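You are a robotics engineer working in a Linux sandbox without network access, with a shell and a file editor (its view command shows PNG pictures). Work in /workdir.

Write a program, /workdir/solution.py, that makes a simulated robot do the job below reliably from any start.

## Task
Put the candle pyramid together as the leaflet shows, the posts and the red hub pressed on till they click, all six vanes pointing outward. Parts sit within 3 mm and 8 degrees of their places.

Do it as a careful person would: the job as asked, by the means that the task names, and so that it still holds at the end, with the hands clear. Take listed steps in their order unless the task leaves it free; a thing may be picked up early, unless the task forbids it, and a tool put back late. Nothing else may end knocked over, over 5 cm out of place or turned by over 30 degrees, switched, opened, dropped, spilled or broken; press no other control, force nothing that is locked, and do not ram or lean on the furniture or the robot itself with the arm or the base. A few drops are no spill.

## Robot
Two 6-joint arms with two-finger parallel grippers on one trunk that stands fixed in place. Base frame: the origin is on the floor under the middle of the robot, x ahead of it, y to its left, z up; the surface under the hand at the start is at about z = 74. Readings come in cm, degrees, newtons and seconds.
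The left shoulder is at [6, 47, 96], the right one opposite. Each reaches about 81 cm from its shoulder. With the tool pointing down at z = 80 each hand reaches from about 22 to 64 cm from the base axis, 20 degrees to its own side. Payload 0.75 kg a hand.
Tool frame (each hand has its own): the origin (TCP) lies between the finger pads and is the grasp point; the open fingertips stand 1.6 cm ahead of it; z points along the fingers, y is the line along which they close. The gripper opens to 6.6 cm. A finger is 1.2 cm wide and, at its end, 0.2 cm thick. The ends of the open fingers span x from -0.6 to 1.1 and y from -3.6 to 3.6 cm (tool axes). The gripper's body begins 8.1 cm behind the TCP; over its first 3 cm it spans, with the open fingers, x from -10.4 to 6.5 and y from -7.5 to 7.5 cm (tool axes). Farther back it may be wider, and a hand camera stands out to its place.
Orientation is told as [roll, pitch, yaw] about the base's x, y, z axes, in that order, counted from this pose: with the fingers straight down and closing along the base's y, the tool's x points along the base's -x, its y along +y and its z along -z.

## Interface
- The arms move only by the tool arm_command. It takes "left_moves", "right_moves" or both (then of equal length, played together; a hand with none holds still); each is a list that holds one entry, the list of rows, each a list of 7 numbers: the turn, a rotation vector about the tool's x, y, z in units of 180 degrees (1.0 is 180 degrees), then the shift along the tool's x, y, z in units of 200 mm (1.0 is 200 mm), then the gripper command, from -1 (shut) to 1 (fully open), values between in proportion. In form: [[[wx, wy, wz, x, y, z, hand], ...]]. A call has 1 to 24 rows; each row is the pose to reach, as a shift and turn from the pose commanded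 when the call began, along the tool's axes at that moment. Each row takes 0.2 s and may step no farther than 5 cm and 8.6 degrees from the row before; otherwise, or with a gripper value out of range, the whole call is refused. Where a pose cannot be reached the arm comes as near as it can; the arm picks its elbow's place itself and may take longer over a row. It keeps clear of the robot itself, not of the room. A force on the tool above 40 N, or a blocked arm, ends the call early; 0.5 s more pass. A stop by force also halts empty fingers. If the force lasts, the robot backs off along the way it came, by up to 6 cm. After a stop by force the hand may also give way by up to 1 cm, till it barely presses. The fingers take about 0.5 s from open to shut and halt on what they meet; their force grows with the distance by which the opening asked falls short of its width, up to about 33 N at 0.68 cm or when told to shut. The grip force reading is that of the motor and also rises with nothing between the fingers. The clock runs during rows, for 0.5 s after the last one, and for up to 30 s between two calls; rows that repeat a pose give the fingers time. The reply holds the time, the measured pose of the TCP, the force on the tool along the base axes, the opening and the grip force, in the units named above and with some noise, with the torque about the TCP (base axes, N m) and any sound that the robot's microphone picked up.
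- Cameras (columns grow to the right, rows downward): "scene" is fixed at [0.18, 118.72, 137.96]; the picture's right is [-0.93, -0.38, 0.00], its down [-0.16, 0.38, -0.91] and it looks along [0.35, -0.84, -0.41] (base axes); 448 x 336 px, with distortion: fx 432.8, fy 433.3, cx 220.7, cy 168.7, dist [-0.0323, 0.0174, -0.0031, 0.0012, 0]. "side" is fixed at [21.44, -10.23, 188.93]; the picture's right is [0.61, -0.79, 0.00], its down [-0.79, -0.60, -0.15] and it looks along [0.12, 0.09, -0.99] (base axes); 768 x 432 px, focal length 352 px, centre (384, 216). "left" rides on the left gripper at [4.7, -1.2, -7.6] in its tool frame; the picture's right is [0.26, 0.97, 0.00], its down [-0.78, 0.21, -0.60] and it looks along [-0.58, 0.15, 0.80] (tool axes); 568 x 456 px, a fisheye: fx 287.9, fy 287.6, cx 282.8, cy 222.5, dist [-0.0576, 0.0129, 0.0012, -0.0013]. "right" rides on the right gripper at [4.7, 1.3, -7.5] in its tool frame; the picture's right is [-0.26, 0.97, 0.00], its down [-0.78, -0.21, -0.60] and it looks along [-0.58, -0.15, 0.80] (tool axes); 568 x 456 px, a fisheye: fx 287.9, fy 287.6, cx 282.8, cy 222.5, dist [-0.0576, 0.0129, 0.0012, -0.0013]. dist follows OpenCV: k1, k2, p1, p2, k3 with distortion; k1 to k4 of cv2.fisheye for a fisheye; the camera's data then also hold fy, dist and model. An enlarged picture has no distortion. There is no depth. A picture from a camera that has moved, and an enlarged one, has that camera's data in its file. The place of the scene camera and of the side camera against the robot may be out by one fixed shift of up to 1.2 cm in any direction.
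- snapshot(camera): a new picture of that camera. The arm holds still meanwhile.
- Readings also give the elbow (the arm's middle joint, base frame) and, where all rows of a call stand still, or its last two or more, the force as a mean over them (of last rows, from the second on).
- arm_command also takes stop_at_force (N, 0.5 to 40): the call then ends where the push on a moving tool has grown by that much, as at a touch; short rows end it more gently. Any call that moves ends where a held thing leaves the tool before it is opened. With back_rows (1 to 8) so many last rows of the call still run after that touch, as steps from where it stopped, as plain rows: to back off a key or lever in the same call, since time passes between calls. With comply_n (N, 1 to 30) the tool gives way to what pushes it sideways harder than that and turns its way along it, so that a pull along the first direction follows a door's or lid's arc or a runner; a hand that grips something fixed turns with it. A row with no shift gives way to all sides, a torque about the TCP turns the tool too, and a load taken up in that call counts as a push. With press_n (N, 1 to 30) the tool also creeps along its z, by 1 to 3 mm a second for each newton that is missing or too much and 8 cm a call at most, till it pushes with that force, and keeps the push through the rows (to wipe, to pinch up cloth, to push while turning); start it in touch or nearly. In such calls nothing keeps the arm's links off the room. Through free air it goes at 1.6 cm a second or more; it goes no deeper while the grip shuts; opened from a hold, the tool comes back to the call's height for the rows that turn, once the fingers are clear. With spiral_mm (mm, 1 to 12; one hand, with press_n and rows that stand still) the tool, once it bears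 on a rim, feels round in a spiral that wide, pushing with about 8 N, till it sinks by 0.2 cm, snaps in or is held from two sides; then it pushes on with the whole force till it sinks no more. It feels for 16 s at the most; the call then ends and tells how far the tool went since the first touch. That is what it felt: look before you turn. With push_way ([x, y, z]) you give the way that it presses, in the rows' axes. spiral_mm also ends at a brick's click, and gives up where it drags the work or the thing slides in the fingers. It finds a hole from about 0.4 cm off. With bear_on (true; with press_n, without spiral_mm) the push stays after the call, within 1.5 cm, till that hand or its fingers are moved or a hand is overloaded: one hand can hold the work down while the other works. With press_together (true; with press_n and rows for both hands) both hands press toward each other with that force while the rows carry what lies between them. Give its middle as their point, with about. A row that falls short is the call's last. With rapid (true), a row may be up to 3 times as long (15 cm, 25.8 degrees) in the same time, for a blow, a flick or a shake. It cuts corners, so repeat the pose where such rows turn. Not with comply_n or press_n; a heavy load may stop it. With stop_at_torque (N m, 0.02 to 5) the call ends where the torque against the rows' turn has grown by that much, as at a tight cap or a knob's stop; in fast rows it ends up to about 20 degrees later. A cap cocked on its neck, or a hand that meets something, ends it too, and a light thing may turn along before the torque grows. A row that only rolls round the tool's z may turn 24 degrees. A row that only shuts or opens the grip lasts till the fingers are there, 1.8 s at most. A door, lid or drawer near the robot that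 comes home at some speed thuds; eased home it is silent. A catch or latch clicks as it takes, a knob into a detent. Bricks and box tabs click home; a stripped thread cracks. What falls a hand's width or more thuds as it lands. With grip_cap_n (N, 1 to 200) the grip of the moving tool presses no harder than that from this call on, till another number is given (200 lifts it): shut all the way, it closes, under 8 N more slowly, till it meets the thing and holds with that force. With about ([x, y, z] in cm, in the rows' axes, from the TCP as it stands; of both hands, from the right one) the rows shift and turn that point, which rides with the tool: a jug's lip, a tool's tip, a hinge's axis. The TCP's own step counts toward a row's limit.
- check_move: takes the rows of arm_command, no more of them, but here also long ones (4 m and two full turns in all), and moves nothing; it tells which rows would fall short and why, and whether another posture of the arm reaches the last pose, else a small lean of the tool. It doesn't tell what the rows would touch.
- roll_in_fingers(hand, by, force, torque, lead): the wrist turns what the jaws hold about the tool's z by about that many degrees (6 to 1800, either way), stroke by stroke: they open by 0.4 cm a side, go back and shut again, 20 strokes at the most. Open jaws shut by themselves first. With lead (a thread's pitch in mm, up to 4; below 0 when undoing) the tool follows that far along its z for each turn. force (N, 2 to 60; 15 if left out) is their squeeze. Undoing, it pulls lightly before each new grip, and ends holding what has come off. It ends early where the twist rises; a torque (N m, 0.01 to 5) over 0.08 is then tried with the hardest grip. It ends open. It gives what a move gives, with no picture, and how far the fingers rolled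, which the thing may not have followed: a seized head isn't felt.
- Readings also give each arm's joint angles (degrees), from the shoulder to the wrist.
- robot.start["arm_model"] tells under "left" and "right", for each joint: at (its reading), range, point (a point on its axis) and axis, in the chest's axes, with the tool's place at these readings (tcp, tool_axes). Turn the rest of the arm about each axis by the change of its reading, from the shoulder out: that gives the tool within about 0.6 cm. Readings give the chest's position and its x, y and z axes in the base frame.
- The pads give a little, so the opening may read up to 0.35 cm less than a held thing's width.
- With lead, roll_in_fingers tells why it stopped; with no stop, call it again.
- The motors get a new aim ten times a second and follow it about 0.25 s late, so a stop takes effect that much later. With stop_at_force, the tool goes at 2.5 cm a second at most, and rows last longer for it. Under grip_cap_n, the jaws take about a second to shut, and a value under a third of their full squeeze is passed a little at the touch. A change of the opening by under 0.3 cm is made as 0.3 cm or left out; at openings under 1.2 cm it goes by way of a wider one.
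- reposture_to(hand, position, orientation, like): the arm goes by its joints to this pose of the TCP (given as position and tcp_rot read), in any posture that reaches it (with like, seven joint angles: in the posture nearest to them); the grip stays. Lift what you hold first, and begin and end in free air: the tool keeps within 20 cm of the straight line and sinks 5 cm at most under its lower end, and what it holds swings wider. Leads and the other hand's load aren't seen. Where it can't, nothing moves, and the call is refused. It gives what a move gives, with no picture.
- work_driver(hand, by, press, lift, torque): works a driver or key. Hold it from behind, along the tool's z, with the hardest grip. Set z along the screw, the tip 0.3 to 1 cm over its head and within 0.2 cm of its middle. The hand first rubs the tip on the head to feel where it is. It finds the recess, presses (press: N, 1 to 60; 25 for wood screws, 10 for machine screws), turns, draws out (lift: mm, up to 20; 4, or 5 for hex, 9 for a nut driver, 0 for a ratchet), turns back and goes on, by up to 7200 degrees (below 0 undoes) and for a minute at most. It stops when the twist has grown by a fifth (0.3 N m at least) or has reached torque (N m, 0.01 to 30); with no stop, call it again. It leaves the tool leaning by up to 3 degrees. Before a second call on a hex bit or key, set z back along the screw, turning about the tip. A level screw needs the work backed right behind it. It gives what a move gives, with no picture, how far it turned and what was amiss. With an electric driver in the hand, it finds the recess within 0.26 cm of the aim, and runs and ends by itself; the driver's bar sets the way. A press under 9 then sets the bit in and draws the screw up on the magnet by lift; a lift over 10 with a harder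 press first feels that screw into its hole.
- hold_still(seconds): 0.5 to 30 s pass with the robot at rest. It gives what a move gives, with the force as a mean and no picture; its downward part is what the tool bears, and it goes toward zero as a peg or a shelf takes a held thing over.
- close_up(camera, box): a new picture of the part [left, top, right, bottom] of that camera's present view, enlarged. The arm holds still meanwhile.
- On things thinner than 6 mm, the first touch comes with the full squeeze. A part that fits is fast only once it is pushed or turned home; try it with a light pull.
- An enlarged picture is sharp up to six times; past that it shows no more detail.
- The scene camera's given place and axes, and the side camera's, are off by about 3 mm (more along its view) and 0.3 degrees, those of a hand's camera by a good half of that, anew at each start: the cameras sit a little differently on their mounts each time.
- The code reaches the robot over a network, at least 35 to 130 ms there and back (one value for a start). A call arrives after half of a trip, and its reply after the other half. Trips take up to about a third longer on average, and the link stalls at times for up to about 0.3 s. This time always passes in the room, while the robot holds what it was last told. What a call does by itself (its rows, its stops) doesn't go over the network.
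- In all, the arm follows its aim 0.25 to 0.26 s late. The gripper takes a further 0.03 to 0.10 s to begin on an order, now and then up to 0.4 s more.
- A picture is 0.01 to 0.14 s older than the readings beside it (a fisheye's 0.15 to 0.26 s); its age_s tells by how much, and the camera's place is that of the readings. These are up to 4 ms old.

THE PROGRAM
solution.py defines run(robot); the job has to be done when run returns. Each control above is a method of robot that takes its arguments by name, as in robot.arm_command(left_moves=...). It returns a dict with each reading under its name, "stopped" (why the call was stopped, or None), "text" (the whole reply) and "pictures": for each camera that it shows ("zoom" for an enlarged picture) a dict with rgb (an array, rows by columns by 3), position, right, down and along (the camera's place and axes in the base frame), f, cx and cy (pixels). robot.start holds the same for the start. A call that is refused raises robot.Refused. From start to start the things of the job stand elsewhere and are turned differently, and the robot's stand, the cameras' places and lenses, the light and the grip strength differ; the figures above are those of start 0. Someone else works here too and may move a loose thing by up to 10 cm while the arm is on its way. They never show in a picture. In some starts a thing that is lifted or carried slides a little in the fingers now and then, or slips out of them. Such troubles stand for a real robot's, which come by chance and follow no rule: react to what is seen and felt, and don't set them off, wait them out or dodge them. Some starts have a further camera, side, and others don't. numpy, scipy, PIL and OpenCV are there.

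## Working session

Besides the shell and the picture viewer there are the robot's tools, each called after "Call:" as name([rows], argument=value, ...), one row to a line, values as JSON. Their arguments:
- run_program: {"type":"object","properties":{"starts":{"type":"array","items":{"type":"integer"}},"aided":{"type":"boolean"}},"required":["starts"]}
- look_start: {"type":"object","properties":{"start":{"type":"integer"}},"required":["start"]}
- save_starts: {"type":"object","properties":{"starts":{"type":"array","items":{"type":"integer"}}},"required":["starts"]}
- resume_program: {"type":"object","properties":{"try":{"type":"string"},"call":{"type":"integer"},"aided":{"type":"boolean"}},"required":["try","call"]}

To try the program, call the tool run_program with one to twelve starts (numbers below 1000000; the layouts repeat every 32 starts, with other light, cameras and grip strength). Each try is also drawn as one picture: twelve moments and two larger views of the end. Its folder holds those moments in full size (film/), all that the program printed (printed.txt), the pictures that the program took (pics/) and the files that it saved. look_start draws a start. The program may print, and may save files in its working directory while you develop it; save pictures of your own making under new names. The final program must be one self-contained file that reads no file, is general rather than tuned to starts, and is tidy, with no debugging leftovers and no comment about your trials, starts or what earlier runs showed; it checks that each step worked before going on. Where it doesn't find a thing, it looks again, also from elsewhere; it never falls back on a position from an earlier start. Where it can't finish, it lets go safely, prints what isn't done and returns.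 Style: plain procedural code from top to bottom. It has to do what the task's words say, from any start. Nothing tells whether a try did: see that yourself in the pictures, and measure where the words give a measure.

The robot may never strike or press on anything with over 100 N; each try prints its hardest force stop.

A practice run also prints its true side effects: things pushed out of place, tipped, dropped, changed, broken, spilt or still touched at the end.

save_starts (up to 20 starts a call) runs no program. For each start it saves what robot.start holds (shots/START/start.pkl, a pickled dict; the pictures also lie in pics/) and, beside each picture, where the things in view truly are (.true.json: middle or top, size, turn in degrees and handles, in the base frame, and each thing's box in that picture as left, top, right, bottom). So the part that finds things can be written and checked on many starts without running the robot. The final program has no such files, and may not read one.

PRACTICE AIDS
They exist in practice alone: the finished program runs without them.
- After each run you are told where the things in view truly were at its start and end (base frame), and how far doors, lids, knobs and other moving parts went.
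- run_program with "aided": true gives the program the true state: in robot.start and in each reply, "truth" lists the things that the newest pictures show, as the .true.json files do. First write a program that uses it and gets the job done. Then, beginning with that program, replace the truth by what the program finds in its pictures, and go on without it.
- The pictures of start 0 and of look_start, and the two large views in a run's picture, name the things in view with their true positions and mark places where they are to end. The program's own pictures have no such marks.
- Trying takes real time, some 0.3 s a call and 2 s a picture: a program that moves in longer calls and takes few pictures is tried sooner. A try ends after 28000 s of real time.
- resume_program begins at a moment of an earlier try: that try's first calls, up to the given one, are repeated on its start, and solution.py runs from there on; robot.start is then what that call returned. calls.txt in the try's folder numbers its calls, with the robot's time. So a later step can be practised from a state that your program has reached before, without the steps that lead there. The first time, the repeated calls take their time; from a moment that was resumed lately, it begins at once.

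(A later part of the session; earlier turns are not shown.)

Call:
run_program(starts=[172,173,174,175,176,177])

```text
start 172: the program ran to its end; ended at 1497 s after 851 calls; force stops 0; side effects: none; picture: runs/058_start172/film.png
truly, at the start (base frame, cm): pyramid base middle [52.8, 2.8, 75.9], turned 1.0 degrees; turntable middle [60.0, 23.2, 84.2], turned -90.0 degrees; fir tree middle [35.7, 39.0, 77.4], turned 155.0 degrees; candle middle [38.5, -26.3, 77.7], turned -90.0 degrees; fir tree middle [35.4, 29.9, 77.4], turned -86.0 degrees; candle middle [38.5, -31.8, 77.7], turned -90.0 degrees; fir tree middle [37.9, -0.1, 77.4], turned 161.0 degrees; candle middle [38.5, -37.3, 77.7], turned -90.0 degrees; three-armed crown middle [53.4, 41.9, 75.3], turned 158.0 degrees; vane middle [50.1, -21.5, 75.1], turned 55.0 degrees; vane middle [72.3, -22.1, 75.1], turned -120.0 degrees; vane middle [56.6, -12.0, 75.2], turned -179.0 degrees; vane middle [50.3, -43.7, 75.1], turned -111.0 degrees; vane middle [44.4, -32.9, 75.1], turned -107.0 degrees; vane middle [64.0, -32.7, 76.3], turned -90.0 degrees; post middle [41.0, 41.7, 82.4], turned -90.0 degrees
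truly, at the end (base frame, cm): pyramid base middle [52.9, 2.6, 75.9], turned 0.0 degrees; turntable middle [52.9, 2.6, 85.2], turned 129.0 degrees; fir tree middle [51.6, -0.5, 80.8], turned -68.0 degrees; candle middle [44.1, 2.6, 80.2], turned 21.0 degrees; fir tree middle [50.8, 5.2, 80.8], turned -171.0 degrees; candle middle [57.3, -5.0, 80.2], turned 19.0 degrees; fir tree middle [56.2, 3.0, 80.8], turned 51.0 degrees; candle middle [57.3, 10.2, 80.2], turned 34.0 degrees; three-armed crown middle [54.6, 2.5, 91.2], turned 0.0 degrees; vane middle [54.8, -4.3, 95.9], turned -74.0 degrees; vane middle [45.9, 4.3, 95.9], turned 166.0 degrees; vane middle [59.8, 0.8, 95.9], turned -14.0 degrees; vane middle [47.9, -2.6, 95.9], turned -134.0 degrees; vane middle [50.9, 9.4, 95.9], turned 106.0 degrees; vane middle [57.8, 7.7, 95.9], turned 46.0 degrees; post middle [49.3, 8.8, 83.3], turned -121.0 degrees
The pyramid is put together.

start 173: the program ran to its end; ended at 1621 s after 858 calls; force stops 0; side effects: none; picture: runs/058_start173/film.png
truly, at the start (base frame, cm): pyramid base middle [45.7, -7.3, 75.9], turned 1.0 degrees; turntable middle [42.8, 12.6, 83.8], turned -104.0 degrees; fir tree middle [39.4, 27.5, 77.4], turned 151.0 degrees; candle middle [28.5, -36.3, 77.7], turned -90.0 degrees; fir tree middle [25.2, 18.6, 77.4], turned -87.0 degrees; candle middle [28.5, -41.8, 77.7], turned -90.0 degrees; fir tree middle [32.4, 7.2, 77.4], turned 90.0 degrees; candle middle [28.5, -47.3, 77.7], turned -90.0 degrees; three-armed crown middle [57.5, 33.0, 75.3], turned 11.0 degrees; vane middle [46.5, -32.1, 75.1], turned -114.0 degrees; vane middle [26.6, 0.8, 75.1], turned 82.0 degrees; vane middle [54.2, -25.3, 75.5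], turned 60.0 degrees; vane middle [35.5, -39.5, 75.1], turned 41.0 degrees; vane middle [64.8, -44.4, 75.1], turned -131.0 degrees; vane middle [50.4, -47.5, 75.1], turned 93.0 degrees; post middle [31.0, 31.7, 82.4], turned -90.0 degrees
truly, at the end (base frame, cm): pyramid base middle [45.6, -7.3, 75.9], turned 0.0 degrees; turntable middle [45.6, -7.3, 85.2], turned 18.0 degrees; fir tree middle [44.9, -10.6, 80.8], turned 23.0 degrees; candle middle [50.1, 0.3, 80.2], turned 63.0 degrees; fir tree middle [43.1, -5.1, 80.8], turned 80.0 degrees; candle middle [36.8, -7.3, 80.2], turned -120.0 degrees; fir tree middle [48.8, -6.3, 80.8], turned -177.0 degrees; candle middle [50.0, -14.9, 80.2], turned -159.0 degrees; three-armed crown middle [47.3, -7.3, 91.2], turned 0.0 degrees; vane middle [42.3, -13.7, 95.9], turned -118.0 degrees; vane middle [52.7, -7.1, 95.9], turned 2.0 degrees; vane middle [48.9, -1.0, 95.9], turned 62.0 degrees; vane middle [41.8, -1.3, 95.9], turned 122.0 degrees; vane middle [49.4, -13.4, 95.9], turned -58.0 degrees; vane middle [38.5, -7.6, 95.9], turned -178.0 degrees; post middle [42.0, -13.5, 83.3], turned -119.0 degrees
The pyramid is put together.

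start 174: the program ran to its end; ended at 2233 s after 1124 calls; force stops 0; side effects: pyramid vane1 on the floor; picture: runs/058_start174/film.png
truly, at the start (base frame, cm): pyramid base middle [49.8, -0.5, 75.9], turned 2.0 degrees; turntable middle [55.0, 18.3, 84.2], turned -90.0 degrees; fir tree middle [41.0, 33.8, 77.4], turned 19.0 degrees; candle middle [33.5, -31.3, 77.7], turned -90.0 degrees; fir tree middle [41.1, 41.0, 77.4], turned -159.0 degrees; candle middle [33.5, -36.8, 77.7], turned -90.0 degrees; fir tree middle [29.5, 25.7, 77.4], turned 180.0 degrees; candle middle [33.5, -42.3, 77.7], turned -90.0 degrees; three-armed crown middle [58.6, 35.8, 75.3], turned -108.0 degrees; vane middle [40.9, -42.6, 75.1], turned -62.0 degrees; vane middle [71.2, -38.5, 75.1], turned 65.0 degrees; vane middle [55.3, -22.1, 75.6], turned 24.0 degrees; vane middle [28.4, -33.5, 75.1], turned 61.0 degrees; vane middle [52.0, -37.7, 76.3], turned -90.0 degrees; vane middle [59.0, -37.7, 76.3], turned -90.0 degrees; post middle [36.0, 36.7, 82.4], turned -90.0 degrees
truly, at the end (base frame, cm): pyramid base middle [49.8, -0.8, 75.9], turned 3.0 degrees; turntable middle [49.8, -0.9, 85.2], turned 84.0 degrees; fir tree middle [46.7, -2.2, 80.8], turned -101.0 degrees; candle middle [33.5, -31.3, 77.7], turned -90.0 degrees; fir tree middle [52.5, -2.8, 80.8], turned 21.0 degrees; candle middle [33.5, -36.8, 77.7], turned -90.0 degrees; fir tree middle [50.1, 2.5, 80.8], turned -36.0 degrees; candle middle [33.5, -42.3, 77.7], turned -90.0 degrees; three-armed crown middle [48.8, 0.5, 91.2], turned 123.0 degrees; vane middle [56.8, 0.4, 95.9], turned 10.0 degrees; vane middle [18.0, 18.6, 1.1], turned 121.0 degrees; vane middle [47.4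, -7.6, 95.9], turned -110.0 degrees; vane middle [42.7, -2.2, 95.9], turned -170.0 degrees; vane middle [52.2, 5.9, 95.9], turned 70.0 degrees; vane middle [45.1, 4.6, 95.9], turned 130.0 degrees; post middle [57.0, -0.5, 83.3], turned -88.0 degrees
Not done: 1 x vane, 3 x candle

start 175: the program ran to its end; ended at 1878 s after 1053 calls; force stops 0; side effects: none; picture: runs/058_start175/film.png
truly, at the start (base frame, cm): pyramid base middle [48.4, -2.3, 75.9], turned -2.0 degrees; turntable middle [62.2, 17.9, 83.3], turned -84.0 degrees; fir tree middle [29.5, 41.4, 77.4], turned 0.0 degrees; candle middle [33.5, -31.3, 77.7], turned -90.0 degrees; fir tree middle [48.1, 22.3, 77.4], turned -89.0 degrees; candle middle [33.5, -36.8, 77.7], turned -90.0 degrees; fir tree middle [29.9, 11.1, 77.4], turned -25.0 degrees; candle middle [33.5, -42.3, 77.7], turned -90.0 degrees; three-armed crown middle [49.6, 35.3, 75.3], turned 67.0 degrees; vane middle [31.3, -5.8, 75.3], turned -81.0 degrees; vane middle [52.9, -20.3, 75.4], turned -125.0 degrees; vane middle [73.8, -38.4, 75.1], turned -68.0 degrees; vane middle [41.9, -42.4, 75.3], turned -27.0 degrees; vane middle [53.1, -42.3, 75.1], turned 30.0 degrees; vane middle [64.4, -42.4, 75.3], turned 69.0 degrees; post middle [36.0, 36.7, 82.4], turned -90.0 degrees
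truly, at the end (base frame, cm): pyramid base middle [48.8, -2.7, 75.9], turned -1.0 degrees; turntable middle [48.7, -2.7, 85.2], turned -59.0 degrees; fir tree middle [50.3, 0.2, 80.8], turned 75.0 degrees; candle middle [53.1, -10.4, 80.2], turned 69.0 degrees; fir tree middle [45.4, -2.8, 80.8], turned -137.0 degrees; candle middle [40.0, -2.6, 80.2], turned 79.0 degrees; fir tree middle [50.4, -5.5, 80.8], turned -8.0 degrees; candle middle [53.2, 4.9, 80.2], turned -2.0 degrees; three-armed crown middle [47.8, -1.2, 91.2], turned 119.0 degrees; vane middle [54.1, -7.5, 95.9], turned -42.0 degrees; vane middle [47.3, -9.7, 95.9], turned -102.0 degrees; vane middle [55.5, -0.4, 95.9], turned 18.0 degrees; vane middle [42.0, -4.9, 95.9], turned -162.0 degrees; vane middle [43.4, 2.1, 95.9], turned 138.0 degrees; vane middle [50.2, 4.3, 95.9], turned 78.0 degrees; post middle [45.1, -8.9, 83.3], turned -82.0 degrees
The pyramid is put together.

start 176: the program ran to its end; ended at 1902 s after 1099 calls; force stops 0; side effects: none; picture: runs/058_start176/film.png
truly, at the start (base frame, cm): pyramid base middle [49.9, 3.5, 75.9], turned 1.0 degrees; turntable middle [54.2, 28.8, 83.3], turned 64.0 degrees; fir tree middle [36.0, 39.0, 77.4], turned 168.0 degrees; candle middle [38.5, -26.3, 77.7], turned -90.0 degrees; fir tree middle [34.5, 32.3, 77.4], turned -171.0 degrees; candle middle [38.5, -31.8, 77.7], turned -90.0 degrees; fir tree middle [34.6, 11.0, 77.4], turned -142.0 degrees; candle middle [38.5, -37.3, 77.7], turned -90.0 degrees; three-armed crown middle [54.0, 43.9, 75.3], turned 165.0 degrees; vane middle [46.7, -30.1, 75.0], turned -67.0 degrees; vane middle [56.4, -14.8, 75.5], turned 91.0 degrees; vane middle [66.7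, -11.5, 75.3], turned -99.0 degrees; vane middle [49.8, -44.0, 75.1], turned -128.0 degrees; vane middle [64.0, -28.4, 75.5], turned -84.0 degrees; vane middle [70.6, -41.9, 75.3], turned 146.0 degrees; post middle [41.0, 41.7, 82.4], turned -90.0 degrees
truly, at the end (base frame, cm): pyramid base middle [49.7, 3.6, 75.9], turned 1.0 degrees; turntable middle [49.7, 3.6, 85.2], turned -172.0 degrees; fir tree middle [51.7, 1.0, 80.8], turned -22.0 degrees; candle middle [53.9, 11.3, 80.2], turned -57.0 degrees; fir tree middle [46.4, 3.2, 80.8], turned -72.0 degrees; candle middle [54.3, -3.8, 80.2], turned -177.0 degrees; fir tree middle [50.9, 6.7, 80.8], turned 42.0 degrees; candle middle [41.0, 3.4, 80.2], turned -79.0 degrees; three-armed crown middle [48.8, 5.1, 91.2], turned 121.0 degrees; vane middle [55.2, 8.2, 95.9], turned 39.0 degrees; vane middle [56.4, 1.1, 95.9], turned -21.0 degrees; vane middle [48.5, 10.7, 95.9], turned 99.0 degrees; vane middle [50.9, -3.4, 95.9], turned -81.0 degrees; vane middle [43.0, 6.1, 95.9], turned 159.0 degrees; vane middle [44.2, -0.9, 95.9], turned -141.0 degrees; post middle [46.3, -2.7, 83.3], turned -102.0 degrees
The pyramid is put together.

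start 177: the program ran to its end; ended at 1777 s after 1065 calls; force stops 0; side effects: none; picture: runs/058_start177/film.png
truly, at the start (base frame, cm): pyramid base middle [51.7, -1.8, 75.9], turned 0.0 degrees; turntable middle [49.1, 19.4, 83.8], turned -88.0 degrees; fir tree middle [29.3, 33.3, 77.4], turned -6.0 degrees; candle middle [33.5, -31.3, 77.7], turned -90.0 degrees; fir tree middle [35.8, -2.8, 77.4], turned 149.0 degrees; candle middle [33.5, -36.8, 77.7], turned -90.0 degrees; fir tree middle [72.0, 22.7, 77.4], turned -87.0 degrees; candle middle [33.5, -42.3, 77.7], turned -90.0 degrees; three-armed crown middle [58.4, 35.9, 75.3], turned 109.0 degrees; vane middle [73.9, -33.0, 75.1], turned 5.0 degrees; vane middle [51.9, -19.3, 75.5], turned 66.0 degrees; vane middle [59.0, -23.2, 76.3], turned -90.0 degrees; vane middle [43.4, -39.5, 75.1], turned -29.0 degrees; vane middle [54.1, -34.1, 75.4], turned -76.0 degrees; vane middle [38.9, -49.0, 75.1], turned -142.0 degrees; post middle [36.0, 36.7, 82.4], turned -90.0 degrees
truly, at the end (base frame, cm): pyramid base middle [51.6, -2.0, 75.9], turned -1.0 degrees; turntable middle [51.6, -2.0, 85.2], turned 84.0 degrees; fir tree middle [48.6, -3.4, 80.8], turned 157.0 degrees; candle middle [42.9, -1.8, 80.2], turned 50.0 degrees; fir tree middle [54.3, -3.9, 80.8], turned -80.0 degrees; candle middle [56.2, 5.5, 80.2], turned -14.0 degrees; fir tree middle [51.9, 1.3, 80.8], turned 139.0 degrees; candle middle [55.9, -9.8, 80.2], turned 160.0 degrees; three-armed crown middle [53.3, -2.1, 91.2], turned -2.0 degrees; vane middle [48.8, -8.6, 95.9], turned -113.0 degrees; vane middle [44.5, -2.9, 95.9], turned -173.0 degrees; vane middle [47.3, 3.7, 95.9], turned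 127.0 degrees; vane middle [55.9, -7.7, 95.9], turned -53.0 degrees; vane middle [54.3, 4.6, 95.9], turned 67.0 degrees; vane middle [58.7, -1.1, 95.9], turned 7.0 degrees; post middle [58.8, -2.2, 83.3], turned -149.0 degrees
The pyramid is put together.
```

```bash
cd /workdir; d=runs/058_start174; ls $d; head -5 $d/calls.txt | cut -c1-250; grep -n -i 'thud\|left the\|stopped\|refus' runs/058_start*/calls.txt | cut -c1-260 | head -30; ls $d/pics | tail -3; cmp solution.py $d/solution.py && echo same
```

```text
calls.txt
film
film.png
pics
printed.txt
solution.py
1 0.8 s reposture_to
2 5.0 s arm_command
3 6.2 s reposture_to
4 8.0 s arm_command
5 8.1 s close_up
995_zoom.png
999_zoom.json
999_zoom.png
same
```

View /workdir/runs/058_start174/film.png

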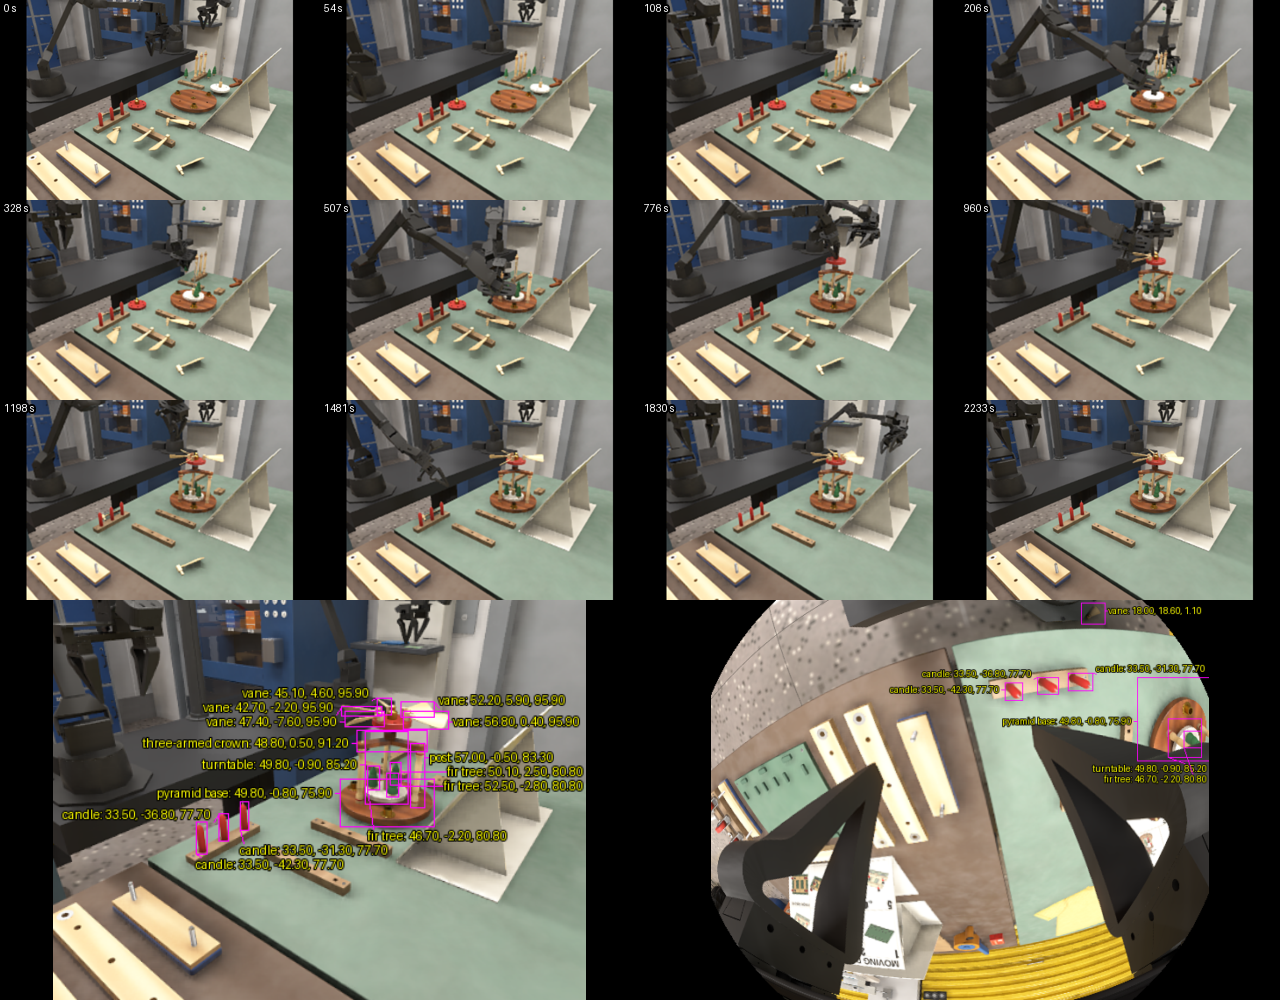

